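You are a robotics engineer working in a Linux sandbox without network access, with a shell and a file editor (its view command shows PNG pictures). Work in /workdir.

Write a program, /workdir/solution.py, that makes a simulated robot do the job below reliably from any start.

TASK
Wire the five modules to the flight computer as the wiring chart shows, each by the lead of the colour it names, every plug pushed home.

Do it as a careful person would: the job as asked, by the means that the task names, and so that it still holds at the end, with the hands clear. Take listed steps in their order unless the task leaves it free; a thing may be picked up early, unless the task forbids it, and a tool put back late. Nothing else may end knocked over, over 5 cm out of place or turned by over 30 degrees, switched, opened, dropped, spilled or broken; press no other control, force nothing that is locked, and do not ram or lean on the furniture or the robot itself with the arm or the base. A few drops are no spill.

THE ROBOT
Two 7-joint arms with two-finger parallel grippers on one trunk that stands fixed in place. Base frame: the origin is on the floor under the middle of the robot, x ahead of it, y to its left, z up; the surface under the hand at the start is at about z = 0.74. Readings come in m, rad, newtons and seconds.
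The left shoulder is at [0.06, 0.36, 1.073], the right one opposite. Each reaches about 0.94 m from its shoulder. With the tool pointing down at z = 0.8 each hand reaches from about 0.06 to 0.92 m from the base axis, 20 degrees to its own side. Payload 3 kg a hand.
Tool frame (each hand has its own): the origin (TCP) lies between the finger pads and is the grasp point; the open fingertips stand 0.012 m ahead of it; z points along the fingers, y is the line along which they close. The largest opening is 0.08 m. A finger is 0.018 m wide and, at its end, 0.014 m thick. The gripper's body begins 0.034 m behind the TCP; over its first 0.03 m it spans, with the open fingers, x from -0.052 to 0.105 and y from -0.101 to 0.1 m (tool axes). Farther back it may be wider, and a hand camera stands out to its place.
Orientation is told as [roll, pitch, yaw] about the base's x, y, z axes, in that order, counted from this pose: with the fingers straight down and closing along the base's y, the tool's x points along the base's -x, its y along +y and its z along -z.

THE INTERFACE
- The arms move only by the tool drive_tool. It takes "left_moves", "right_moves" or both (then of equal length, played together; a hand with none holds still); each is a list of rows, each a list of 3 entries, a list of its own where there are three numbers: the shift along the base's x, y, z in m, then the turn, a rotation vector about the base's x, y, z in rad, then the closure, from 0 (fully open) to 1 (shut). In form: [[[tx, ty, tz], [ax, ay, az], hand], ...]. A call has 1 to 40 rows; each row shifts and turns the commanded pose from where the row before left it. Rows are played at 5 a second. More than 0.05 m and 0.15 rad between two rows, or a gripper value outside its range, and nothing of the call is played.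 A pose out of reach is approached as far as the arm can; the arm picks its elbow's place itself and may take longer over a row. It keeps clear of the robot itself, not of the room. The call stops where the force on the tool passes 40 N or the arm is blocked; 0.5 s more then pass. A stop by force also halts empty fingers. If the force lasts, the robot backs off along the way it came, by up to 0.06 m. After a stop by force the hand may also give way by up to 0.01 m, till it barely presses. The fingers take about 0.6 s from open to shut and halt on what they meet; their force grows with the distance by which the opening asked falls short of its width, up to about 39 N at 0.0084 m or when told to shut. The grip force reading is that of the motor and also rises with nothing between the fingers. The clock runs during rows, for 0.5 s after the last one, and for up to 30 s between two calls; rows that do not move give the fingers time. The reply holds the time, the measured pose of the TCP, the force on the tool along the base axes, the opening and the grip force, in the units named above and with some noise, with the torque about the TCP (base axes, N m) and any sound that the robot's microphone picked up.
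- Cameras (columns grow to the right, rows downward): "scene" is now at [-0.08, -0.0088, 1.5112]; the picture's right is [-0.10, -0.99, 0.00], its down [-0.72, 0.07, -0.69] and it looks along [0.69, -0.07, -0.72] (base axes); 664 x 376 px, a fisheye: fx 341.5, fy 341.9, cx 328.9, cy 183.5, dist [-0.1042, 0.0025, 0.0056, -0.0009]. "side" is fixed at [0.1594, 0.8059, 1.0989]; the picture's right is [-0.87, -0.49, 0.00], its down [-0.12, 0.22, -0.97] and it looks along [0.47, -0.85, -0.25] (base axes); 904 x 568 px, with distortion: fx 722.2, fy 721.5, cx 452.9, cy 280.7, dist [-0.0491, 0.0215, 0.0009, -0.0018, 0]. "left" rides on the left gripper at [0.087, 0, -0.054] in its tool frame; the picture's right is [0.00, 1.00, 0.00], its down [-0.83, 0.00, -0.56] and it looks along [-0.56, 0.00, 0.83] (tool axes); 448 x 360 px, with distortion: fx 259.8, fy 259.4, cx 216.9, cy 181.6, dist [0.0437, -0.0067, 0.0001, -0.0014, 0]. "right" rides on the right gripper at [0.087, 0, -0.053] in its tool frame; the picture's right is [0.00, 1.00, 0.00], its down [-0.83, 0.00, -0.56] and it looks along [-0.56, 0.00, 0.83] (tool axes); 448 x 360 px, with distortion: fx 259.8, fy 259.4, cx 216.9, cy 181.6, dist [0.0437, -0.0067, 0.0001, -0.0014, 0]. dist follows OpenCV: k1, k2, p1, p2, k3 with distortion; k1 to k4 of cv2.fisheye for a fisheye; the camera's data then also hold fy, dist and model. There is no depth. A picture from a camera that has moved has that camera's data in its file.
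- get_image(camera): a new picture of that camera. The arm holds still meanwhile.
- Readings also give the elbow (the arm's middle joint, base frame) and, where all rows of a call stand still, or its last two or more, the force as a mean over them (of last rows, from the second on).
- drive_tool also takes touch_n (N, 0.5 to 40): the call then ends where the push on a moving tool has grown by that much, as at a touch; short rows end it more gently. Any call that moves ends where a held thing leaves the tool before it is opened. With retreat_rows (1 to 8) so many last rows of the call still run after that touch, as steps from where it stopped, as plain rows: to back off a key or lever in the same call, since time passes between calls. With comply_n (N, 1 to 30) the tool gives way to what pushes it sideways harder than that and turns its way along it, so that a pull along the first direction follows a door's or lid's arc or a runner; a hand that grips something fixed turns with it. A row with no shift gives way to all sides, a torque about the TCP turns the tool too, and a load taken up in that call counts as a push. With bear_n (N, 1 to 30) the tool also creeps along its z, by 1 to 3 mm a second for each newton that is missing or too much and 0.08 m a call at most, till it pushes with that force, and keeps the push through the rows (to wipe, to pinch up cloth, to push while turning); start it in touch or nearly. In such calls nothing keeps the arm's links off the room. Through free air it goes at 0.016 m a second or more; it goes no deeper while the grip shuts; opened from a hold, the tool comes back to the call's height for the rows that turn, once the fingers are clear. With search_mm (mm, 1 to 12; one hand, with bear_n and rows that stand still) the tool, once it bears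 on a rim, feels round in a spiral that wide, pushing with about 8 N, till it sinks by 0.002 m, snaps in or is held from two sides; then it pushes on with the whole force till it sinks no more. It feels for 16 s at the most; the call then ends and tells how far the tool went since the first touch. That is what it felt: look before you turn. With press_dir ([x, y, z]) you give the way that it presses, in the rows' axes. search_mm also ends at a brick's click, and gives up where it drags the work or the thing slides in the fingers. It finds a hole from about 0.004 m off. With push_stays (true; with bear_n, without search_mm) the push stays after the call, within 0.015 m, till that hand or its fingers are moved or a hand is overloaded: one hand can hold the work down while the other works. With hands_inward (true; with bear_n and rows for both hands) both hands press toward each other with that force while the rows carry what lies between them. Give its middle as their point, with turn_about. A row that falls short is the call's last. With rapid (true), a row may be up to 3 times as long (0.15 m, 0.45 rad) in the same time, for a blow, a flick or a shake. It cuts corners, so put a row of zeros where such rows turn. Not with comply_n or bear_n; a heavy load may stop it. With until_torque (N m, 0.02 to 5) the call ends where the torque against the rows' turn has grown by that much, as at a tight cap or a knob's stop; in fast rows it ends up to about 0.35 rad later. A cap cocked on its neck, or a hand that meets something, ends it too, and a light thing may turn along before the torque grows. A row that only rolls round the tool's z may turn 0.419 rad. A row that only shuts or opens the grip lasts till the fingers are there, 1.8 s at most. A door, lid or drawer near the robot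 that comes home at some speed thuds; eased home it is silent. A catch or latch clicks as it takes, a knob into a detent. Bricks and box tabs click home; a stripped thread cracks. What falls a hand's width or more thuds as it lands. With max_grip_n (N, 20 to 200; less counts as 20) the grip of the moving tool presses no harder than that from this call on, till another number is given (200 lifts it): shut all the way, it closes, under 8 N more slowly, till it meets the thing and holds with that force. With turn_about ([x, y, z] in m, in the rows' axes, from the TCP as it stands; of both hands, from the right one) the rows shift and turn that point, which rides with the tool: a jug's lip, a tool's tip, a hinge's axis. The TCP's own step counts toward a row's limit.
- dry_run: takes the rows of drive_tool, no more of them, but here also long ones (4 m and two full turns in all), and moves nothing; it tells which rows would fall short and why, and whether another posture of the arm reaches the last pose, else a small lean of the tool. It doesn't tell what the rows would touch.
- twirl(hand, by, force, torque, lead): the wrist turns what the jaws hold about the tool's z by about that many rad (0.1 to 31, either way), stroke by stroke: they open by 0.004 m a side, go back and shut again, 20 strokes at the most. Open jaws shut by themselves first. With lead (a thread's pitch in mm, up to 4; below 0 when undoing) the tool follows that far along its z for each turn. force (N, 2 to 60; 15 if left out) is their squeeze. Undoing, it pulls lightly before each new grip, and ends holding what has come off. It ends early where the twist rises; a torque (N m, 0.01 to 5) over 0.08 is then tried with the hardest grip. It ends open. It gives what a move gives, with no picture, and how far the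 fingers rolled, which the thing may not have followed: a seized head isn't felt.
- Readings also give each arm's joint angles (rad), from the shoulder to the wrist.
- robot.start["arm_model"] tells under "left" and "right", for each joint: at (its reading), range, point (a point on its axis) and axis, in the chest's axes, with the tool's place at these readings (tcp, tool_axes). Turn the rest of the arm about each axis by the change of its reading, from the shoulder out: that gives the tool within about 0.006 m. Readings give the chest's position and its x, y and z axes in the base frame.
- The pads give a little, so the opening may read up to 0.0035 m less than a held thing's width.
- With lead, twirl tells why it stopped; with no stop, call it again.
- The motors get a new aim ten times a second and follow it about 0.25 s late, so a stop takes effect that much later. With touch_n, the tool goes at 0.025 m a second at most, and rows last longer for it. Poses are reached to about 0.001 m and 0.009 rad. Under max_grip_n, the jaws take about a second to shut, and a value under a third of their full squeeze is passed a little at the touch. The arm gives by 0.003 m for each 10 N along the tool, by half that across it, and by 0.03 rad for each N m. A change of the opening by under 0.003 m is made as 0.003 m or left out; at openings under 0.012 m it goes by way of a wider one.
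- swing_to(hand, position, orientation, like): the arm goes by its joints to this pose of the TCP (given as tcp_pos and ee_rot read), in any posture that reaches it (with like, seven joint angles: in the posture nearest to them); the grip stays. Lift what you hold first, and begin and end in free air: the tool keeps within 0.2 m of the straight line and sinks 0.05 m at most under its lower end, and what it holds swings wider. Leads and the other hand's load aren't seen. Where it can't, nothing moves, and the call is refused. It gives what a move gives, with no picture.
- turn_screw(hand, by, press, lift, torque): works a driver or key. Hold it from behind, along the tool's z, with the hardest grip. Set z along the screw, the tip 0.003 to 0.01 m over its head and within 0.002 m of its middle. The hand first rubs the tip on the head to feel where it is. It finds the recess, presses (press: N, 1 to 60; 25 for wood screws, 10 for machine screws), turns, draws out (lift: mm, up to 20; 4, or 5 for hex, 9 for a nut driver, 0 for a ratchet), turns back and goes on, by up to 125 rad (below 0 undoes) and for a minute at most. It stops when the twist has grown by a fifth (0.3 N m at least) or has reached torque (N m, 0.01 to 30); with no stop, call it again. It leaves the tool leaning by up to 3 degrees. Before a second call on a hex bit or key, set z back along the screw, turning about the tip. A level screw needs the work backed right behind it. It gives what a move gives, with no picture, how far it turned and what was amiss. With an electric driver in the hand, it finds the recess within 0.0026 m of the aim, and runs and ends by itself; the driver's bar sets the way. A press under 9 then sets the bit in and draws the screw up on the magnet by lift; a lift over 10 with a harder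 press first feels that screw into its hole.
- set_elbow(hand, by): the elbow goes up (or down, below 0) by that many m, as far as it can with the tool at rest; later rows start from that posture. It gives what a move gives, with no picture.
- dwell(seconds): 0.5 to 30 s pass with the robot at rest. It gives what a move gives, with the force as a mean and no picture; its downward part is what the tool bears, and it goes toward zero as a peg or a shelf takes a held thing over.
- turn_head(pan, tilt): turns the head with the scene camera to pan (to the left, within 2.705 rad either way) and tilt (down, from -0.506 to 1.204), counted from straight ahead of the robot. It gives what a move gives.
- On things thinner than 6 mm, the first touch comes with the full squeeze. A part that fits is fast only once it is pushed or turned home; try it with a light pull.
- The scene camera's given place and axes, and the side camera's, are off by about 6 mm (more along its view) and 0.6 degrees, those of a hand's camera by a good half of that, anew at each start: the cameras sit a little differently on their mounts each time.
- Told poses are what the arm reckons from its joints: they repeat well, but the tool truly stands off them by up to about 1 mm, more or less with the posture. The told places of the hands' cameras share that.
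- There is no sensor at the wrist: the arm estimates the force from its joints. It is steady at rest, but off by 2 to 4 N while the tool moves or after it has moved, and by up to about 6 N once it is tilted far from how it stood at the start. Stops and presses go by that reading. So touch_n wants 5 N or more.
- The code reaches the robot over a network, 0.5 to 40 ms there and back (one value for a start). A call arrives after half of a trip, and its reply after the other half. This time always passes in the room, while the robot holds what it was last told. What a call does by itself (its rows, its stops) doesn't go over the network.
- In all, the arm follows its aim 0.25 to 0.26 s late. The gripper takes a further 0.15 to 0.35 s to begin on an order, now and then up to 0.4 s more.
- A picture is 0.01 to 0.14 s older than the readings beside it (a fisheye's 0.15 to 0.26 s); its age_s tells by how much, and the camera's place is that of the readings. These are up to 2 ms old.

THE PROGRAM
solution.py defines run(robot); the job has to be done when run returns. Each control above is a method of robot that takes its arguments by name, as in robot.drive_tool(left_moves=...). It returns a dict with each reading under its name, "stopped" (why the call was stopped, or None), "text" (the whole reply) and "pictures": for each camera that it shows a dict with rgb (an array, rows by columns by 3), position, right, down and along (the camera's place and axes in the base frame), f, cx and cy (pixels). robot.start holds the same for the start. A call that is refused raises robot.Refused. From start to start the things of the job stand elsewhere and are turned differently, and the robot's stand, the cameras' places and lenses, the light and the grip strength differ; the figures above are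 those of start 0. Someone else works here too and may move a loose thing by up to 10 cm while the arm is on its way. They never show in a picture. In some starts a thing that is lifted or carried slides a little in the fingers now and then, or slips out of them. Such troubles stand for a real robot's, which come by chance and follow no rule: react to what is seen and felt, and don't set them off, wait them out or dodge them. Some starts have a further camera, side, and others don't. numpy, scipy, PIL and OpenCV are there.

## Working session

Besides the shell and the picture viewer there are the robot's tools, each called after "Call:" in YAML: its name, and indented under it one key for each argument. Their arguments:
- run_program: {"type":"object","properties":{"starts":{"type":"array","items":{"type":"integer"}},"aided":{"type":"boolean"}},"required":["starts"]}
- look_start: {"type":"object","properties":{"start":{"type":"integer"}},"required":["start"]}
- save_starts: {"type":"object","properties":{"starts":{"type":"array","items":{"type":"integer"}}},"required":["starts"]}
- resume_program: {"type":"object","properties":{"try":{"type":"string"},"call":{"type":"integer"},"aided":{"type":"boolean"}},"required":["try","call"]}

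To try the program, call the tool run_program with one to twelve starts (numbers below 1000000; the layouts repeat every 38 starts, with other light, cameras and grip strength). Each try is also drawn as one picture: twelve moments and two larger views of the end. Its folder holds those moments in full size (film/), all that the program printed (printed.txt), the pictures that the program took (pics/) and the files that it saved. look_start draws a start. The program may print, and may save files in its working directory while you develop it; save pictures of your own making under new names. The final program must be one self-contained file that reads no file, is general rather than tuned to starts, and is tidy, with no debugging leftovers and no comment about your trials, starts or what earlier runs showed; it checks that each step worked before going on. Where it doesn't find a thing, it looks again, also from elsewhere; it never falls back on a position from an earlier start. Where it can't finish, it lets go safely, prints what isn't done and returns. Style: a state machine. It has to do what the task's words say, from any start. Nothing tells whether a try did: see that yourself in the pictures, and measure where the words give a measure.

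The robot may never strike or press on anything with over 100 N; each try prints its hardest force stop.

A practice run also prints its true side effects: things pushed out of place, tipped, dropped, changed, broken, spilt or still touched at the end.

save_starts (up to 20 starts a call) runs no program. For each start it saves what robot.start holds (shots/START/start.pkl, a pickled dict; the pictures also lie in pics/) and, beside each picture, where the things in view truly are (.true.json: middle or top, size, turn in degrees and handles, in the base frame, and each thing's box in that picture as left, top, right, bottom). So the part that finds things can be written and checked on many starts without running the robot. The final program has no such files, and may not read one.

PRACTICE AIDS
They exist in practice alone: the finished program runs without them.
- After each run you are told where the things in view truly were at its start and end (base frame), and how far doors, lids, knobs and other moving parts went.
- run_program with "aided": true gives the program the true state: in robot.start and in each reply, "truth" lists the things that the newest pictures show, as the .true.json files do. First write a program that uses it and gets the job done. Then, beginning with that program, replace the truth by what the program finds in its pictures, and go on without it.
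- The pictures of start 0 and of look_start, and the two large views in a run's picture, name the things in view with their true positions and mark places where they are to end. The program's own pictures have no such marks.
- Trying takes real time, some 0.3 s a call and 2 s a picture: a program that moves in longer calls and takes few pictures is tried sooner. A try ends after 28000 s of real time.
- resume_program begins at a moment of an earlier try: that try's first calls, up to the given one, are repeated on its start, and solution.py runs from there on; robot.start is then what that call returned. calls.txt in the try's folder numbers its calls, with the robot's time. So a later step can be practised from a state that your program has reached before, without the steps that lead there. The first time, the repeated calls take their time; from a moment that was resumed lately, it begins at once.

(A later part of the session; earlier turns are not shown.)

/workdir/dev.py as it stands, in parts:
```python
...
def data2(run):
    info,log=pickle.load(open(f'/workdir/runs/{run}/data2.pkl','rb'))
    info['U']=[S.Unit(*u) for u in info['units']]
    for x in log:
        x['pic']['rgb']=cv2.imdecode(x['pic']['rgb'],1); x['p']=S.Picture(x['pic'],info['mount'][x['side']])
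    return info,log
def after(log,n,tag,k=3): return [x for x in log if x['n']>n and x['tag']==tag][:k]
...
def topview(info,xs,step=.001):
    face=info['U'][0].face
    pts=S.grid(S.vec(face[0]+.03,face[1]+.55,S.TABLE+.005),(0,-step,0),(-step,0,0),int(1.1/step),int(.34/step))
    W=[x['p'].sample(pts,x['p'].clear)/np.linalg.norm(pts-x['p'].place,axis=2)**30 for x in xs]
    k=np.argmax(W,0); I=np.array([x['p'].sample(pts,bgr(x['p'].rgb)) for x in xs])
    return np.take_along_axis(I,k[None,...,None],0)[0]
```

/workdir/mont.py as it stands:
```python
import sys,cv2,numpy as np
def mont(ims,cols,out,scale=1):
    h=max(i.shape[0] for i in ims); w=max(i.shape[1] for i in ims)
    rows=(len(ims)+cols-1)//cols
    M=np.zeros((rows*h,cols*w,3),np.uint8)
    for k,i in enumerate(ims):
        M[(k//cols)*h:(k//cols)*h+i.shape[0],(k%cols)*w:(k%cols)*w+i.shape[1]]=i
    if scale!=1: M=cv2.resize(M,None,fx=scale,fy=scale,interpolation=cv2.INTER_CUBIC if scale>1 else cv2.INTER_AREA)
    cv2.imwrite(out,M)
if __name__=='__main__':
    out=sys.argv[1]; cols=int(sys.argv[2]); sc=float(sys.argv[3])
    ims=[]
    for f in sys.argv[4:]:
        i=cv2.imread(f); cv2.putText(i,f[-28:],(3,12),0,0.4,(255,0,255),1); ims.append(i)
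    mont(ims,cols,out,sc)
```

Call:
run_program:
  starts: [1,17,13,5,6,8,10,12,14,18,21,28]
  aided: true

```text
start 1: the program ran to its end; ended at 988 s after 514 calls; force stops 0; side effects: none; picture: runs/026_start1/film.png
truly, at the start (base frame, m): white lead middle [0.688, 0.12, 0.743]; white plug middle [0.678, 0.36, 0.746], turned 2.0 degrees; white plug middle [0.698, -0.12, 0.746], turned -178.0 degrees; green lead middle [0.499, 0.092, 0.743]; green plug middle [0.512, 0.332, 0.746], turned -3.0 degrees; green plug middle [0.485, -0.148, 0.746], turned 177.0 degrees; yellow lead middle [0.615, 0.025, 0.744]; yellow plug middle [0.644, 0.263, 0.746], turned -8.0 degrees; yellow plug middle [0.579, -0.212, 0.746], turned 172.0 degrees; blue lead middle [0.668, -0.118, 0.743]; blue plug middle [0.671, 0.125, 0.747], turned -1.0 degrees; blue plug middle [0.666, -0.36, 0.747], turned 179.0 degrees; red lead middle [0.583, -0.01, 0.743]; red plug middle [0.54, 0.225, 0.746], turned 8.0 degrees; red plug middle [0.625, -0.243, 0.746], turned 178.0 degrees; wiring chart middle [0.913, 0.052, 0.885], turned -90.0 degrees
truly, at the end (base frame, m): white lead middle [0.655, 0.222, 0.754]; white plug middle [0.72, 0.385, 0.774], turned -90.0 degrees; white plug middle [0.72, 0.129, 0.774], turned -90.0 degrees; green lead middle [0.606, 0.159, 0.756]; green plug middle [0.72, 0.275, 0.774], turned -90.0 degrees; green plug middle [0.72, 0.041, 0.774], turned -90.0 degrees; yellow lead middle [0.614, 0.033, 0.755]; yellow plug middle [0.72, 0.173, 0.774], turned -90.0 degrees; yellow plug middle [0.721, -0.105, 0.774], turned -90.0 degrees; blue lead middle [0.623, -0.051, 0.753]; blue plug middle [0.722, 0.086, 0.774], turned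 -94.0 degrees; blue plug middle [0.723, -0.204, 0.774], turned -90.0 degrees; red lead middle [0.621, -0.143, 0.756]; red plug middle [0.721, -0.003, 0.774], turned -90.0 degrees; red plug middle [0.721, -0.305, 0.774], turned -90.0 degrees
All five modules are wired.
t 988 {'look_over': 19, 'rake': 2, 'put_down': 6, 'push_home': 10, 'check_all': 1}

start 17: the program ran to its end; ended at 2869 s after 1526 calls; force stops 4, the hardest at 40 N; side effects: none; picture: runs/026_start17/film.png
truly, at the start (base frame, m): white lead middle [0.658, 0.201, 0.743]; white plug middle [0.629, 0.44, 0.746], turned 8.0 degrees; white plug middle [0.674, -0.039, 0.746], turned -179.0 degrees; green lead middle [0.509, 0.213, 0.743]; green plug middle [0.5, 0.453, 0.746], turned 2.0 degrees; green plug middle [0.518, -0.028, 0.746], turned -178.0 degrees; yellow lead middle [0.653, 0.112, 0.745]; yellow plug middle [0.691, 0.342, 0.746], turned 7.0 degrees; yellow plug middle [0.567, -0.11, 0.746], turned 163.0 degrees; blue lead middle [0.701, -0.103, 0.743]; blue plug middle [0.69, 0.14, 0.747], turned 2.0 degrees; blue plug middle [0.711, -0.345, 0.747], turned -177.0 degrees; red lead middle [0.602, 0.028, 0.743]; red plug middle [0.583, 0.268, 0.746], turned 2.0 degrees; red plug middle [0.604, -0.211, 0.746], turned 172.0 degrees; wiring chart middle [0.904, 0.02, 0.885], turned -88.0 degrees
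truly, at the end (base frame, m): white lead middle [0.641, 0.179, 0.755]; white plug middle [0.719, 0.382, 0.774], turned -82.0 degrees; white plug middle [0.552, 0.02, 0.75], turned 161.0 degrees; green lead middle [0.606, 0.159, 0.754]; green plug middle [0.72, 0.275, 0.774], turned -90.0 degrees; green plug middle [0.72, 0.041, 0.774], turned -90.0 degrees; yellow lead middle [0.629, 0.048, 0.755]; yellow plug middle [0.72, 0.174, 0.774], turned -93.0 degrees; yellow plug middle [0.72, -0.105, 0.774], turned -91.0 degrees; blue lead middle [0.629, -0.054, 0.756]; blue plug middle [0.722, 0.085, 0.774], turned -90.0 degrees; blue plug middle [0.722, -0.205, 0.774], turned -90.0 degrees; red lead middle [0.645, -0.11, 0.762]; red plug middle [0.72, -0.002, 0.774], turned -94.0 degrees; red plug middle [0.72, -0.303, 0.774], turned -97.0 degrees
Not done: the white lead is not plugged into the computer
t 2869 {'look_over': 72, 'put_down': 30, 'recover': 4, 'push_home': 11, 'drag': 2, 'tip_over': 27, 'check_all': 3}

start 13: the program ran to its end; ended at 946 s after 498 calls; force stops 0; side effects: none; picture: runs/026_start13/film.png
truly, at the start (base frame, m): white lead middle [0.576, 0.119, 0.743]; white plug middle [0.583, 0.36, 0.746], turned -1.0 degrees; white plug middle [0.553, -0.12, 0.746], turned 169.0 degrees; green lead middle [0.396, -0.089, 0.743]; green plug middle [0.405, 0.151, 0.746], turned -2.0 degrees; green plug middle [0.387, -0.33, 0.746], turned 178.0 degrees; yellow lead middle [0.516, -0.038, 0.747]; yellow plug middle [0.53, 0.202, 0.748], turned -74.0 degrees; yellow plug middle [0.473, -0.274, 0.748], turned 34.0 degrees; blue lead middle [0.575, -0.198, 0.743]; blue plug middle [0.585, 0.044, 0.747], turned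 -1.0 degrees; blue plug middle [0.565, -0.44, 0.747], turned 178.0 degrees; red lead middle [0.468, -0.149, 0.743]; red plug middle [0.418, 0.086, 0.746], turned 12.0 degrees; red plug middle [0.518, -0.384, 0.746], turned -170.0 degrees; wiring chart middle [0.799, -0.067, 0.885], turned -89.0 degrees
truly, at the end (base frame, m): white lead middle [0.556, 0.134, 0.759]; white plug middle [0.62, 0.285, 0.774], turned -90.0 degrees; white plug middle [0.62, 0.029, 0.774], turned -89.0 degrees; green lead middle [0.506, 0.059, 0.756]; green plug middle [0.62, 0.175, 0.775], turned -90.0 degrees; green plug middle [0.621, -0.059, 0.774], turned -90.0 degrees; yellow lead middle [0.514, -0.066, 0.755]; yellow plug middle [0.62, 0.073, 0.774], turned -91.0 degrees; yellow plug middle [0.621, -0.205, 0.774], turned -90.0 degrees; blue lead middle [0.523, -0.149, 0.754]; blue plug middle [0.622, -0.013, 0.774], turned -96.0 degrees; blue plug middle [0.623, -0.305, 0.774], turned -90.0 degrees; red lead middle [0.519, -0.25, 0.756]; red plug middle [0.621, -0.103, 0.774], turned -90.0 degrees; red plug middle [0.621, -0.405, 0.774], turned -90.0 degrees
All five modules are wired.
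t 946 {'look_over': 18, 'put_down': 5, 'push_home': 10, 'tip_over': 2, 'check_all': 1}

start 5: the program ran to its end; ended at 1160 s after 622 calls; force stops 0; side effects: none; picture: runs/026_start5/film.png
truly, at the start (base frame, m): white lead middle [0.586, 0.143, 0.743]; white plug middle [0.608, 0.383, 0.746], turned -2.0 degrees; white plug middle [0.54, -0.092, 0.746], turned 164.0 degrees; green lead middle [0.511, 0.18, 0.743]; green plug middle [0.549, 0.418, 0.746], turned -9.0 degrees; green plug middle [0.472, -0.057, 0.746], turned 171.0 degrees; yellow lead middle [0.611, -0.012, 0.744]; yellow plug middle [0.561, 0.216, 0.746], turned -3.0 degrees; yellow plug middle [0.636, -0.24, 0.746], turned 163.0 degrees; blue lead middle [0.578, -0.124, 0.744]; blue plug middle [0.607, 0.115, 0.748], turned -6.0 degrees; blue plug middle [0.542, -0.361, 0.747], turned 171.0 degrees; red lead middle [0.616, -0.032, 0.744]; red plug middle [0.648, 0.205, 0.746], turned -6.0 degrees; red plug middle [0.576, -0.269, 0.746], turned 175.0 degrees; wiring chart middle [0.851, -0.01, 0.885], turned -90.0 degrees
truly, at the end (base frame, m): white lead middle [0.559, 0.207, 0.755]; white plug middle [0.67, 0.335, 0.774], turned -90.0 degrees; white plug middle [0.67, 0.079, 0.774], turned -90.0 degrees; green lead middle [0.555, 0.107, 0.757]; green plug middle [0.67, 0.225, 0.775], turned -89.0 degrees; green plug middle [0.67, -0.009, 0.774], turned -90.0 degrees; yellow lead middle [0.564, -0.015, 0.754]; yellow plug middle [0.67, 0.123, 0.774], turned -90.0 degrees; yellow plug middle [0.67, -0.155, 0.775], turned -90.0 degrees; blue lead middle [0.567, -0.114, 0.755]; blue plug middle [0.672, 0.035, 0.774], turned -90.0 degrees; blue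 plug middle [0.673, -0.255, 0.774], turned -90.0 degrees; red lead middle [0.573, -0.19, 0.755]; red plug middle [0.671, -0.053, 0.774], turned -90.0 degrees; red plug middle [0.671, -0.355, 0.774], turned -90.0 degrees
All five modules are wired.
t 1159 {'look_over': 22, 'rake': 2, 'put_down': 7, 'push_home': 10, 'recover': 1, 'drag': 2, 'check_all': 2}

start 6: the program ran to its end; ended at 959 s after 500 calls; force stops 0; side effects: none; picture: runs/026_start6/film.png
truly, at the start (base frame, m): white lead middle [0.687, 0.106, 0.743]; white plug middle [0.678, 0.347, 0.746], turned 2.0 degrees; white plug middle [0.698, -0.134, 0.746], turned -177.0 degrees; green lead middle [0.502, 0.126, 0.743]; green plug middle [0.501, 0.367, 0.746], turned 0.0 degrees; green plug middle [0.504, -0.114, 0.746], turned -180.0 degrees; yellow lead middle [0.559, 0.014, 0.743]; yellow plug middle [0.539, 0.253, 0.746], turned 5.0 degrees; yellow plug middle [0.579, -0.226, 0.746], turned -175.0 degrees; blue lead middle [0.653, -0.077, 0.744]; blue plug middle [0.708, 0.159, 0.747], turned -14.0 degrees; blue plug middle [0.604, -0.316, 0.747], turned 168.0 degrees; red lead middle [0.543, -0.115, 0.744]; red plug middle [0.563, 0.125, 0.747], turned -4.0 degrees; red plug middle [0.522, -0.355, 0.746], turned 175.0 degrees
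truly, at the end (base frame, m): white lead middle [0.633, 0.176, 0.761]; white plug middle [0.72, 0.336, 0.775], turned 89.0 degrees; white plug middle [0.72, 0.08, 0.774], turned -90.0 degrees; green lead middle [0.606, 0.109, 0.755]; green plug middle [0.72, 0.225, 0.774], turned -90.0 degrees; green plug middle [0.72, -0.008, 0.773], turned -90.0 degrees; yellow lead middle [0.614, -0.018, 0.754]; yellow plug middle [0.72, 0.123, 0.773], turned -89.0 degrees; yellow plug middle [0.72, -0.155, 0.774], turned -90.0 degrees; blue lead middle [0.616, -0.111, 0.754]; blue plug middle [0.722, 0.035, 0.774], turned -90.0 degrees; blue plug middle [0.723, -0.254, 0.774], turned -90.0 degrees; red lead middle [0.618, -0.199, 0.756]; red plug middle [0.721, -0.053, 0.774], turned -89.0 degrees; red plug middle [0.721, -0.354, 0.774], turned -91.0 degrees
All five modules are wired.
t 958 {'look_over': 18, 'rake': 2, 'put_down': 3, 'push_home': 11, 'recover': 3, 'check_all': 1}

start 8: the program ran to its end; ended at 892 s after 457 calls; force stops 0; side effects: none; picture: runs/026_start8/film.png
truly, at the start (base frame, m): white lead middle [0.595, 0.142, 0.743]; white plug middle [0.546, 0.377, 0.746], turned 12.0 degrees; white plug middle [0.643, -0.094, 0.746], turned -168.0 degrees; green lead middle [0.486, 0.046, 0.744]; green plug middle [0.522, 0.283, 0.746], turned -11.0 degrees; green plug middle [0.423, -0.184, 0.746], turned 164.0 degrees; yellow lead middle [0.56, -0.026, 0.743]; yellow plug middle [0.6, 0.211, 0.748], turned -11.0 degrees; yellow plug middle [0.527, -0.265, 0.746], turned 171.0 degrees; blue lead middle [0.578, -0.151, 0.743]; blue plug middle [0.561, 0.091, 0.747], turned 3.0 degrees; blue plug middle [0.581, -0.393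, 0.747], turned 178.0 degrees; red lead middle [0.457, -0.031, 0.743]; red plug middle [0.433, 0.207, 0.746], turned 1.0 degrees; red plug middle [0.481, -0.266, 0.746], turned 172.0 degrees; wiring chart middle [0.852, -0.02, 0.885], turned -89.0 degrees
truly, at the end (base frame, m): white lead middle [0.58, 0.187, 0.761]; white plug middle [0.67, 0.335, 0.775], turned 90.0 degrees; white plug middle [0.67, 0.079, 0.774], turned -90.0 degrees; green lead middle [0.567, 0.081, 0.757]; green plug middle [0.67, 0.225, 0.775], turned -90.0 degrees; green plug middle [0.67, -0.009, 0.774], turned -90.0 degrees; yellow lead middle [0.564, -0.022, 0.755]; yellow plug middle [0.67, 0.123, 0.774], turned -90.0 degrees; yellow plug middle [0.671, -0.155, 0.774], turned -90.0 degrees; blue lead middle [0.566, -0.111, 0.754]; blue plug middle [0.672, 0.035, 0.774], turned -90.0 degrees; blue plug middle [0.673, -0.255, 0.774], turned -90.0 degrees; red lead middle [0.584, -0.176, 0.763]; red plug middle [0.671, -0.053, 0.774], turned -90.0 degrees; red plug middle [0.671, -0.355, 0.774], turned -90.0 degrees
All five modules are wired.
t 892 {'look_over': 15, 'put_down': 4, 'push_home': 10, 'check_all': 1}

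start 10: the program ran to its end; ended at 975 s after 502 calls; force stops 0; side effects: none; picture: runs/026_start10/film.png
truly, at the start (base frame, m): white lead middle [0.705, 0.071, 0.743]; white plug middle [0.729, 0.311, 0.746], turned -6.0 degrees; white plug middle [0.682, -0.168, 0.746], turned 174.0 degrees; green lead middle [0.599, -0.019, 0.743]; green plug middle [0.64, 0.217, 0.746], turned -10.0 degrees; green plug middle [0.557, -0.257, 0.746], turned 170.0 degrees; yellow lead middle [0.672, -0.077, 0.743]; yellow plug middle [0.69, 0.163, 0.746], turned -4.0 degrees; yellow plug middle [0.656, -0.317, 0.746], turned 176.0 degrees; blue lead middle [0.736, -0.07, 0.743]; blue plug middle [0.745, 0.172, 0.747], turned -2.0 degrees; blue plug middle [0.726, -0.313, 0.747], turned 178.0 degrees; red lead middle [0.627, -0.136, 0.743]; red plug middle [0.651, 0.103, 0.746], turned -6.0 degrees; red plug middle [0.603, -0.376, 0.746], turned 174.0 degrees
truly, at the end (base frame, m): white lead middle [0.673, 0.135, 0.753]; white plug middle [0.77, 0.285, 0.774], turned -90.0 degrees; white plug middle [0.77, 0.029, 0.774], turned -89.0 degrees; green lead middle [0.656, 0.057, 0.756]; green plug middle [0.77, 0.175, 0.774], turned -90.0 degrees; green plug middle [0.77, -0.059, 0.774], turned -91.0 degrees; yellow lead middle [0.664, -0.072, 0.754]; yellow plug middle [0.77, 0.073, 0.774], turned -89.0 degrees; yellow plug middle [0.77, -0.205, 0.774], turned -90.0 degrees; blue lead middle [0.682, -0.131, 0.756]; blue plug middle [0.772, -0.015, 0.774], turned -90.0 degrees; blue plug middle [0.772, -0.305, 0.774], turned -90.0 degrees; red lead middle [0.676, -0.237, 0.754]; red plug middle [0.771, -0.103, 0.774], turned -90.0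 degrees; red plug middle [0.771, -0.405, 0.774], turned -90.0 degrees
All five modules are wired.
t 974 {'look_over': 18, 'rake': 2, 'put_down': 5, 'push_home': 10, 'check_all': 1}

start 12: the program ran to its end; ended at 2805 s after 1509 calls; force stops 0; side effects: none; picture: runs/026_start12/film.png
truly, at the start (base frame, m): white lead middle [0.607, 0.022, 0.743]; white plug middle [0.654, 0.259, 0.746], turned -11.0 degrees; white plug middle [0.561, -0.214, 0.746], turned 169.0 degrees; green lead middle [0.467, 0.058, 0.743]; green plug middle [0.482, 0.297, 0.746], turned -4.0 degrees; green plug middle [0.451, -0.183, 0.746], turned 176.0 degrees; yellow lead middle [0.531, -0.068, 0.743]; yellow plug middle [0.504, 0.171, 0.746], turned 7.0 degrees; yellow plug middle [0.558, -0.306, 0.746], turned -173.0 degrees; blue lead middle [0.644, -0.174, 0.743]; blue plug middle [0.64, 0.069, 0.747], turned 1.0 degrees; blue plug middle [0.647, -0.416, 0.747], turned -179.0 degrees; red lead middle [0.469, -0.193, 0.743]; red plug middle [0.498, 0.046, 0.746], turned -7.0 degrees; red plug middle [0.439, -0.432, 0.746], turned 173.0 degrees; wiring chart middle [0.851, -0.018, 0.885], turned -89.0 degrees
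truly, at the end (base frame, m): white lead middle [0.624, 0.095, 0.764]; white plug middle [0.67, 0.285, 0.774], turned -89.0 degrees; white plug middle [0.67, 0.029, 0.774], turned -89.0 degrees; green lead middle [0.556, 0.057, 0.757]; green plug middle [0.67, 0.175, 0.774], turned -90.0 degrees; green plug middle [0.67, -0.059, 0.774], turned -90.0 degrees; yellow lead middle [0.563, -0.066, 0.754]; yellow plug middle [0.67, 0.073, 0.774], turned -90.0 degrees; yellow plug middle [0.67, -0.204, 0.774], turned -91.0 degrees; blue lead middle [0.558, -0.173, 0.751]; blue plug middle [0.672, -0.015, 0.774], turned -90.0 degrees; blue plug middle [0.543, -0.379, 0.748], turned -2.0 degrees; red lead middle [0.626, -0.2, 0.772]; red plug middle [0.671, -0.102, 0.774], turned -92.0 degrees; red plug middle [0.671, -0.403, 0.774], turned -95.0 degrees
Not done: the blue lead is not plugged into its module
t 2805 {'look_over': 71, 'rake': 6, 'drag': 4, 'put_down': 22, 'push_home': 9, 'tip_over': 32, 'check_all': 3}

start 14: the program ran to its end; ended at 966 s after 510 calls; force stops 0; side effects: none; picture: runs/026_start14/film.png
truly, at the start (base frame, m): white lead middle [0.574, 0.135, 0.743]; white plug middle [0.58, 0.375, 0.746], turned -1.0 degrees; white plug middle [0.55, -0.104, 0.746], turned 171.0 degrees; green lead middle [0.467, 0.052, 0.743]; green plug middle [0.487, 0.292, 0.746], turned -5.0 degrees; green plug middle [0.448, -0.188, 0.746], turned 175.0 degrees; yellow lead middle [0.642, 0.089, 0.743]; yellow plug middle [0.636, 0.329, 0.746], turned 2.0 degrees; yellow plug middle [0.649, -0.152, 0.746], turned -178.0 degrees; blue lead middle [0.593, 0.011, 0.743]; blue plug middle [0.604, 0.253, 0.747], turned -3.0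 degrees; blue plug middle [0.58, -0.231, 0.747], turned 177.0 degrees; red lead middle [0.524, -0.084, 0.743]; red plug middle [0.499, 0.155, 0.746], turned 6.0 degrees; red plug middle [0.548, -0.324, 0.746], turned -174.0 degrees; wiring chart middle [0.855, 0.056, 0.885], turned -92.0 degrees
truly, at the end (base frame, m): white lead middle [0.58, 0.221, 0.755]; white plug middle [0.67, 0.385, 0.774], turned -90.0 degrees; white plug middle [0.67, 0.128, 0.774], turned -89.0 degrees; green lead middle [0.556, 0.159, 0.756]; green plug middle [0.67, 0.275, 0.774], turned -90.0 degrees; green plug middle [0.67, 0.041, 0.774], turned -90.0 degrees; yellow lead middle [0.565, 0.039, 0.753]; yellow plug middle [0.67, 0.173, 0.774], turned -90.0 degrees; yellow plug middle [0.67, -0.105, 0.774], turned -90.0 degrees; blue lead middle [0.575, -0.04, 0.756]; blue plug middle [0.672, 0.085, 0.774], turned -90.0 degrees; blue plug middle [0.672, -0.205, 0.774], turned -90.0 degrees; red lead middle [0.569, -0.151, 0.755]; red plug middle [0.671, -0.003, 0.774], turned -90.0 degrees; red plug middle [0.671, -0.305, 0.774], turned -90.0 degrees
All five modules are wired.
t 966 {'look_over': 18, 'rake': 3, 'put_down': 4, 'push_home': 10, 'check_all': 1}

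start 18: the program ran to its end; ended at 1037 s after 538 calls; force stops 0; side effects: none; picture: runs/026_start18/film.png
truly, at the start (base frame, m): white lead middle [0.709, 0.096, 0.743]; white plug middle [0.746, 0.334, 0.746], turned -9.0 degrees; white plug middle [0.673, -0.142, 0.746], turned 171.0 degrees; green lead middle [0.541, -0.019, 0.743]; green plug middle [0.534, 0.221, 0.746], turned 2.0 degrees; green plug middle [0.548, -0.26, 0.746], turned -178.0 degrees; yellow lead middle [0.63, -0.051, 0.743]; yellow plug middle [0.623, 0.189, 0.746], turned 2.0 degrees; yellow plug middle [0.637, -0.291, 0.746], turned -178.0 degrees; blue lead middle [0.755, -0.069, 0.743]; blue plug middle [0.754, 0.173, 0.747], turned 0.0 degrees; blue plug middle [0.757, -0.312, 0.747], turned -180.0 degrees; red lead middle [0.575, -0.129, 0.743]; red plug middle [0.585, 0.111, 0.746], turned -2.0 degrees; red plug middle [0.565, -0.37, 0.746], turned 178.0 degrees
truly, at the end (base frame, m): white lead middle [0.686, 0.124, 0.754]; white plug middle [0.77, 0.285, 0.774], turned -90.0 degrees; white plug middle [0.77, 0.029, 0.774], turned -90.0 degrees; green lead middle [0.656, 0.059, 0.755]; green plug middle [0.77, 0.175, 0.774], turned -90.0 degrees; green plug middle [0.771, -0.059, 0.774], turned -90.0 degrees; yellow lead middle [0.663, -0.066, 0.755]; yellow plug middle [0.77, 0.073, 0.774], turned -90.0 degrees; yellow plug middle [0.771, -0.205, 0.774], turned -90.0 degrees; blue lead middle [0.671, -0.149, 0.753]; blue plug middle [0.772, -0.014, 0.773], turned -92.0 degrees; blue plug middle [0.773, -0.305, 0.774], turned -90.0 degrees; red lead middle [0.669, -0.249, 0.755]; red plug middle [0.771, -0.103, 0.774], turned -90.0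 degrees; red plug middle [0.771, -0.405, 0.774], turned -90.0 degrees
All five modules are wired.
t 1037 {'look_over': 20, 'rake': 4, 'drag': 1, 'put_down': 5, 'push_home': 11, 'recover': 1, 'check_all': 1}

start 21: the program ran to its end; ended at 979 s after 542 calls; force stops 0; side effects: none; picture: runs/026_start21/film.png
truly, at the start (base frame, m): white lead middle [0.581, 0.106, 0.743]; white plug middle [0.572, 0.346, 0.746], turned 4.0 degrees; white plug middle [0.561, -0.132, 0.747], turned 170.0 degrees; green lead middle [0.415, 0.167, 0.743]; green plug middle [0.433, 0.407, 0.746], turned -4.0 degrees; green plug middle [0.396, -0.073, 0.746], turned 175.0 degrees; yellow lead middle [0.557, 0.022, 0.744]; yellow plug middle [0.608, 0.255, 0.746], turned -4.0 degrees; yellow plug middle [0.506, -0.212, 0.746], turned 170.0 degrees; blue lead middle [0.57, -0.081, 0.744]; blue plug middle [0.489, 0.141, 0.747], turned 34.0 degrees; blue plug middle [0.586, -0.321, 0.747], turned 179.0 degrees; red lead middle [0.436, -0.045, 0.743]; red plug middle [0.46, 0.194, 0.746], turned -6.0 degrees; red plug middle [0.411, -0.285, 0.746], turned 174.0 degrees; wiring chart middle [0.801, 0.022, 0.885], turned -90.0 degrees
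truly, at the end (base frame, m): white lead middle [0.571, 0.196, 0.763]; white plug middle [0.62, 0.385, 0.774], turned -89.0 degrees; white plug middle [0.62, 0.127, 0.774], turned -85.0 degrees; green lead middle [0.506, 0.158, 0.757]; green plug middle [0.62, 0.275, 0.774], turned -90.0 degrees; green plug middle [0.62, 0.041, 0.774], turned -90.0 degrees; yellow lead middle [0.514, 0.029, 0.755]; yellow plug middle [0.62, 0.173, 0.774], turned -90.0 degrees; yellow plug middle [0.621, -0.105, 0.774], turned -90.0 degrees; blue lead middle [0.52, -0.052, 0.751]; blue plug middle [0.622, 0.085, 0.774], turned -91.0 degrees; blue plug middle [0.623, -0.205, 0.774], turned -90.0 degrees; red lead middle [0.575, -0.101, 0.773]; red plug middle [0.621, -0.002, 0.774], turned -92.0 degrees; red plug middle [0.62, -0.303, 0.774], turned -95.0 degrees
All five modules are wired.
t 978 {'look_over': 19, 'rake': 3, 'drag': 1, 'put_down': 5, 'push_home': 10, 'check_all': 2}

start 28: the program ran to its end; ended at 1141 s after 591 calls; force stops 0; side effects: none; picture: runs/026_start28/film.png
truly, at the start (base frame, m): white lead middle [0.674, 0.035, 0.743]; white plug middle [0.657, 0.275, 0.746], turned 1.0 degrees; white plug middle [0.692, -0.204, 0.746], turned -176.0 degrees; green lead middle [0.521, 0.131, 0.743]; green plug middle [0.543, 0.371, 0.746], turned -7.0 degrees; green plug middle [0.5, -0.109, 0.746], turned 175.0 degrees; yellow lead middle [0.554, -0.02, 0.743]; yellow plug middle [0.561, 0.22, 0.746], turned -6.0 degrees; yellow plug middle [0.572, -0.259, 0.746], turned -173.0 degrees; blue lead middle [0.67, -0.147, 0.744]; blue plug middle [0.672, 0.094, 0.751], turned 3.0 degrees; blue plug middle [0.648, -0.389, 0.747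], turned 168.0 degrees; red lead middle [0.648, -0.051, 0.743]; red plug middle [0.668, 0.189, 0.747], turned -6.0 degrees; red plug middle [0.629, -0.291, 0.746], turned 174.0 degrees
truly, at the end (base frame, m): white lead middle [0.679, 0.143, 0.768]; white plug middle [0.72, 0.334, 0.774], turned 93.0 degrees; white plug middle [0.72, 0.079, 0.774], turned -89.0 degrees; green lead middle [0.606, 0.107, 0.757]; green plug middle [0.72, 0.225, 0.774], turned -90.0 degrees; green plug middle [0.72, -0.009, 0.774], turned -91.0 degrees; yellow lead middle [0.613, -0.018, 0.756]; yellow plug middle [0.72, 0.123, 0.774], turned -90.0 degrees; yellow plug middle [0.72, -0.154, 0.775], turned -90.0 degrees; blue lead middle [0.617, -0.107, 0.752]; blue plug middle [0.722, 0.035, 0.774], turned -90.0 degrees; blue plug middle [0.723, -0.255, 0.774], turned -90.0 degrees; red lead middle [0.676, -0.149, 0.77]; red plug middle [0.721, -0.052, 0.774], turned -93.0 degrees; red plug middle [0.72, -0.352, 0.774], turned -97.0 degrees
All five modules are wired.
t 1141 {'look_over': 20, 'rake': 1, 'put_down': 7, 'push_home': 12, 'recover': 2, 'tip_over': 1, 'check_all': 2}
```

```bash
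cd /workdir; cat runs/026_start17/log.txt | cut -c1-150 | head -48; echo; cat runs/026_start12/log.txt | cut -c1-150 | head -48
```

```text
 ~ ~survey (735.2 84.0 773.8) ~
c80 blue C D43 y53 ~ l(-3 -4 92) | g lean-10 al10 | PUT_DOWN <the held thing left thz74.8> !!plug was held back or slipped 
c101 blue C D37 y56 l(-0 0 93) | g lean-10 snag1 | PUT_DOWN <Tz21.7> <Tz21.7>
c121 blue C D168 y4 l(-4 -0 94) | gD <T(-6.6 -0.3 -0.7)> < snap(-1.2 -0.2 -0.5)>
c145 yellow C D45 y259 l(-1 -5 97) | g lean-10 al-12 <Tz20.5> | PUT_DOWN <Tz20.5> <Tz20.4>
c167 yellow C D141 y259 l(-9 -1 106) | gD <T(-7.3 -0.1 -0.4)> <Ssank snap(-2.0 0.7 0.4)> <T(-0.7 0.2 -0.6)>
c193 white C D60 y-124 l(1 1 -89) | g lean10 | PUT_DOWN <Tz20.7> <Tz19.7>
c214 blue M PARK D48 y-374 r(-2 -1 -70) | g lean10 al-20 | PUT_DOWN <Tz21.4>
c236 red C D152 y185 l(-0 2 91) | gD <T(-6.3 -0.0 -0.8)> < snap(-0.5 -0.3 -0.6)>
c262 white C D168 y-100 l(-6 5 -118) top5 snag25 | DRAG <Tz25.6> <the force on the tool z25.5>
c278 white C D165 y-109 l(4 3 -118) top2 | g lean10 al10 snag1 | PUT_DOWN <Tz21.7>
c299 white C D172 y-88 l(3 3 -112) top6 | g lean10 snag1 | PUT_DOWN
c319 white C D124 y-115 l(9 1 -88) top5 | gD held(-0.1 -0.5 3.1)t8 <T(-8.8 -0.7 0.4)> <S(-8.1 9.1 0.1)> <S(-8.0 5.2 -8.1)> !!white plug did not go hom
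c350 white C D130 y-112 l(-43 2 -105) top13 | g op-8.7 | PUT_DOWN <Tz24.9> ~
c371 white C D124 y-130 l(-83 -1 -93) top10 | TIP_OVER
c388 white C D126 y-131 l(-76 -0 -94) top11 | TIP_OVER
c404 green C D216 y-112 l(7 0 -87) | gD <T(-9.5 -0.4 -0.8)> <Ssank(-4.1 -0.4 -0.2)> <T snap(0.3 -0.4 -1.2)>
c430 yellow M D165 y-221 r(3 1 -103) top3 | g lean5 | PUT_DOWN
c451 yellow M D186 y-265 r(1 -2 -92) | gD <T(-5.6 0.9 -0.2)> < snap(0.1 1.1 -0.7)>
c475 green M D236 y329 l(-1 -4 93) | gD held(-0.3 -0.2 -0.8)t-4 <T(-8.6 -0.0 0.7)> <Ssank(-4.3 -0.5 1.0)> < snap(0.4 -0.1 -0.0)> ~
c502 red M PARK D124 y-286 r(1 -0 -75) | g | PUT_DOWN
c525 blue M D128 y-395 r(-3 -2 -70) snag24 | DRAG <Tz29.2> ~
c541 blue M D126 y-398 r(0 -2 -78) | g lean-5 | PUT_DOWN
c563 blue M D162 y-358 r(1 0 -88) | g al2 snag2 <T(-5.3 0.5 -0.7)> < snap(-0.0 0.7 -0.3)>
c587 white M D101 y239 l(-0 -0 89) | g lean-5 | PUT_DOWN <Tz19.5>
c609 white M D135 y271 l(0 -2 95) | gD held(0.1 0.1 0.1)t4 <T(-9.2 -0.1 -0.1)> <Ssank(-4.2 -0.6 -1.6)> <T snap(0.1 -0.2 -1.5)>
c634 red M D140 y-371 r(22 -0 -113) top4 | gD <T(-10.6 0.5 0.2)> <Ssank(-5.2 0.7 0.7)> < snap(-0.3 0.8 0.3)>
c660 white C D63 y-103 l(1 14 -67) top8 | g lean10 tilt !!left hand falls short of its g op10.0 ~
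c676 white C D63 y-104 l(3 18 -66) top8 | g lean10 tilt al10 | PUT_DOWN <Tz76.1> !!plug was held back or slipped  <Tz33.5> <Tz29.9> ~
c698 white C D140 y-95 l(88 -10 -124) top15 | g op-8.7 | PUT_DOWN
c720 white C D183 y-59 l(-90 0 -116) top8 | TIP_OVER
c736 white C D172 y-73 l(88 -0 -102) top8 | TIP_OVER ~
c752 white C D174 y-74 l(87 0 -103) top9 | gD op-8.5 | PUT_DOWN < thudz126.0>
c773 white C D165 y-97 l(90 1 -74) top8 | gD al10 op-8.5 | PUT_DOWN ~
c793 white C D183 y-46 l(-90 -0 -127) top8 | TIP_OVER
c810 white C D171 y-73 l(90 0 -105) top8 | gD op-8.5 | PUT_DOWN ~
c830 white C D188 y-79 l(-88 0 -110) top8 | TIP_OVER <the force on the tool z34.5>
c847 white C D178 y-86 l(90 -0 -105) top8 | TIP_OVER
c863 white C D180 y-85 l(-90 1 -111) top8 | gD op-8.5 | PUT_DOWN ~
c883 white C D188 y-53 l(-90 -0 -117) top8 | TIP_OVER < popz74.4>
c900 CHECK r30.9/0.33 b+ y+ r3.3/0.68 | PUSH_AGAIN <Tz45.0>
c918 CHECK r- b+ y+ r+ g+ b+ w- y+ g+ w+
c940 red M D36 y-385 r(-2 1 -37) top5 | g lean10 | PUT_DOWN <Tz18.7>
c961 red M D138 y-431 r(-0 1 -81) | gD <T(-5.9 1.0 -0.7)> < snap(0.4 1.1 -0.3)>
c985 white C D148 y-113 l(90 0 -82) top8 | TIP_OVER
c1002 white C D138 y-112 l(73 13 -78) top19 | TIP_OVER
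c1018 white C D141 y-112 l(74 12 -79) top18 | gD op-8.7 | PUT_DOWN <Tz21.5> ~
c1039 white C D178 y-65 l(-90 0 -117) top8 | TIP_OVER

 ~ ~survey (684.5 -14.6 773.6) ~
c80 blue M D39 y-400 r(-2 -1 -90) | RAKE
c98 white M D30 y274 l(-2 1 79) | RAKE | DRAG <Tz27.6> ~
c115 white M D45 y277 l(-1 0 82) | RAKE
c132 white M D70 y278 l(-2 -2 91) | g lean-10 | PUT_DOWN <Tz21.2> <Tz21.2> ~
c153 white M D141 y256 l(-0 -2 104) | gD <T(-7.6 0.2 -0.5)> <Ssank(-2.5 -1.1 -0.5)> < snap(2.1 -1.0 -0.9)>
c179 blue C D45 y82 l(-2 -2 91) | g lean-10 | PUT_DOWN <Tz21.6>
c200 blue C D127 y46 l(-7 -0 92) | g <T(-5.0 -0.5 -0.4)> < snap(-0.3 -0.8 -0.5)>
c224 yellow C D180 y187 l(-2 -3 97) | g <T(-4.9 -0.6 -0.4)> < snap(0.1 -0.6 -0.3)>
c248 red C D186 y62 r(-2 -2 83) | g <T(-5.3 -0.4 -0.4)> < snap(-0.6 0.0 -0.2)>
c274 white C D123 y-115 r(2 0 -81) | g al20 | PUT_DOWN
c295 white C D149 y-59 r(39 2 -110) top11 | gD al10 op2.2 | PUT_DOWN ~
c315 white C D127 y-85 r(6 1 -99) top4 | g op0.7 held(-0.4 -0.5 2.4)t0 <T(-8.4 0.3 -0.7)> <Ssank(-2.9 0.1 -0.7)> < snap(2.0 0.4 -0.9)>
c341 green C D233 y-167 r(-0 -2 -90) | g tilt al20 snag1 | PUT_DOWN
c361 green C D127 y-128 r(-1 -2 -80) | gD <T(-5.8 0.1 -0.0)> < snap(0.1 0.2 -0.2)>
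c385 yellow M D129 y-287 r(1 -1 -77) | gD held(-0.3 -0.4 1.4)t0 <T(-6.6 0.1 0.0)> <S(-3.8 0.1 -4.5)> <T snap(0.9 -0.0 -3.7)>
c410 blue M D8 y-238 r(-0 -0 83) sc0.50 | RAKE | DRAG <Tz31.0>
c426 blue M D16 y-244 r(86 -2 -100) top2 | RAKE | DRAG <Tz30.9>
c442 blue M D26 y-248 r(88 -2 -93) | RAKE
c458 blue M D69 y-278 r(87 1 -97) | TIP_OVER
c474 blue M D75 y-284 r(-2 1 -100) | g lean10 op-1.5 | PUT_DOWN <Tz19.9> ~
c496 blue M D141 y-364 r(-88 2 -117) | TIP_OVER ~
c513 blue M D144 y-361 r(-86 1 -121) | gD op-1.8 | PUT_DOWN <Tz17.0> ~
c535 green M D204 y322 ~ l(-1 -2 79) | gD <T(-5.3 -0.5 -0.7)> < snap(-0.0 -0.4 -0.3)> ~
c563 red M D218 y-154 r(1 2 -100) | gD <T(-6.0 0.4 -1.0)> < snap(-0.5 0.2 -0.7)>
c590 blue M D139 y-359 r(-87 1 -120) | TIP_OVER
c606 blue M D144 y-358 r(-88 1 -125) | TIP_OVER ~
c622 blue M D141 y-358 r(-87 1 -125) | gD op-1.8 | PUT_DOWN ~
c643 blue M D127 y-365 r(-88 1 -119) | TIP_OVER ~
c660 blue M D125 y-365 r(-87 1 -119) | TIP_OVER ~
c677 blue M D129 y-362 r(-88 1 -123) | gD op-1.8 | PUT_DOWN <Tz16.6> ~
c699 blue M D165 y-362 r(-88 1 -125) | TIP_OVER
c716 blue M D168 y-356 r(-87 0 -128) | TIP_OVER ~
c732 blue M D166 y-358 r(-88 0 -127) | gD op-1.5 | PUT_DOWN ~
c753 blue M D139 y-362 r(-87 1 -120) | TIP_OVER ~
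c770 blue M D137 y-362 r(-86 1 -120) | TIP_OVER ~
c787 blue M D139 y-361 r(-86 0 -122) | gD op-1.5 | PUT_DOWN <Tz16.7> ~
c809 blue M D141 y-364 r(-88 1 -116) | TIP_OVER ~
c826 blue M D144 y-361 r(-86 1 -121) | TIP_OVER ~
c843 blue M D143 y-361 r(-86 1 -121) | gD al-12 op-1.5 | PUT_DOWN ~
c864 blue M D143 y-364 r(-87 1 -120) | TIP_OVER ~
c881 blue M D139 y-364 r(-87 1 -119) | TIP_OVER ~
c898 blue M D143 y-361 r(-86 1 -123) | gD al10 op-1.5 | PUT_DOWN ~
c919 blue M D139 y-361 r(-88 0 -129) | TIP_OVER ~
c936 blue M D143 y-359 r(-88 0 -131) | TIP_OVER ~
c953 blue M D139 y-361 r(-87 0 -129) snag0 | DRAG <Tz28.6> ~
c970 blue M D137 y-343 r(2 0 -146) sc0.60 | gD back op-1.5 | PUT_DOWN <Tz16.1>
c992 blue M D139 y-361 r(-86 1 -120) | TIP_OVER ~
```

```bash
cd /workdir; python3 - <<E
from dev import *
ims=[]
info,log=data2('026_start12')
for n in (385,410,496,643):
    xs=after(log,n,'look_over'); im=topview(info,xs)[:,300:1100].copy(); cv2.putText(im,str(n),(5,20),0,.7,(0,0,255),2); ims.append(im)
info,log=data2('026_start17')
for n in (262,350,720,1039):
    xs=after(log,n,'look_over'); im=topview(info,xs)[:,100:900].copy(); cv2.putText(im,str(n),(5,20),0,.7,(0,0,255),2); ims.append(im)
cv2.imwrite('/tmp/a.png',np.vstack([np.hstack(ims[i:i+2]) for i in (0,2,4,6)]))
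E
tail -28 runs/026_start17/log.txt | cut -c1-90
```

```text
c1039 white C D178 y-65 l(-90 0 -117) top8 | TIP_OVER
c1056 white C D182 y-70 l(-88 -0 -114) top8 | gD op-8.5 | PUT_DOWN
c1076 white C D182 y-64 l(-90 -1 -119) top8 | TIP_OVER ~
c1092 white C D184 y-59 l(90 -0 -122) top8 | TIP_OVER
c1109 white C D166 y-86 l(-90 -0 -95) top8 | gD op-8.5 | PUT_DOWN ~
c1129 white C D183 y-58 l(-90 -0 -122) top8 | TIP_OVER
c1146 white C D166 y-83 l(-89 1 -100) top8 | TIP_OVER
c1162 white C D168 y-85 l(90 0 -104) top8 | gD op-8.5 | PUT_DOWN ~
c1182 white C D183 y-55 l(-89 1 -125) top8 | TIP_OVER <the force on the tool z35.9>
c1199 white C D183 y-68 l(-89 0 -115) top8 | TIP_OVER
c1215 white C D165 y-86 l(-90 1 -97) top8 | gD op-8.5 | PUT_DOWN <Tz19.9> ~
c1236 white C D182 y-64 l(-90 -0 -120) top8 | TIP_OVER
c1253 white C D166 y-83 l(-90 1 -101) top8 | TIP_OVER <the force on the tool z35.2>
c1269 white C D163 y-91 l(-90 1 -93) top8 | gD op-8.5 | PUT_DOWN ~
c1289 white C D183 y-67 l(-89 1 -115) top8 | TIP_OVER
c1306 white C D184 y-70 l(-89 0 -112) top8 | TIP_OVER
c1322 white C D166 y-86 l(-90 1 -97) top8 | gD op-8.5 | PUT_DOWN ~
c1342 white C D183 y-55 l(90 -0 -123) top8 | TIP_OVER
c1359 white C D166 y-79 l(90 1 -104) top8 | TIP_OVER
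c1375 white C D174 y-83 l(89 0 -102) top8 | g op-8.7 | PUT_DOWN ~
c1395 white C D183 y-53 l(-89 0 -120) top8 | TIP_OVER
c1412 white C D183 y-61 l(-90 -0 -119) top8 | TIP_OVER
c1428 white C D168 y-80 l(90 0 -106) top8 | gD op-8.5 | PUT_DOWN ~
c1448 white C D184 y-52 l(90 -0 -126) top8 | TIP_OVER
c1465 white C D168 y-79 l(90 0 -106) top8 | TIP_OVER
c1481 white C D172 y-82 l(-89 1 -101) top8 | gD op-8.5 | PUT_DOWN
c1501 CHECK ~ r+ b+ y+ r+ g+ b+ w- y+ g+ w1.4/0.78
Not done: the white lead is not plugged into the computer
```

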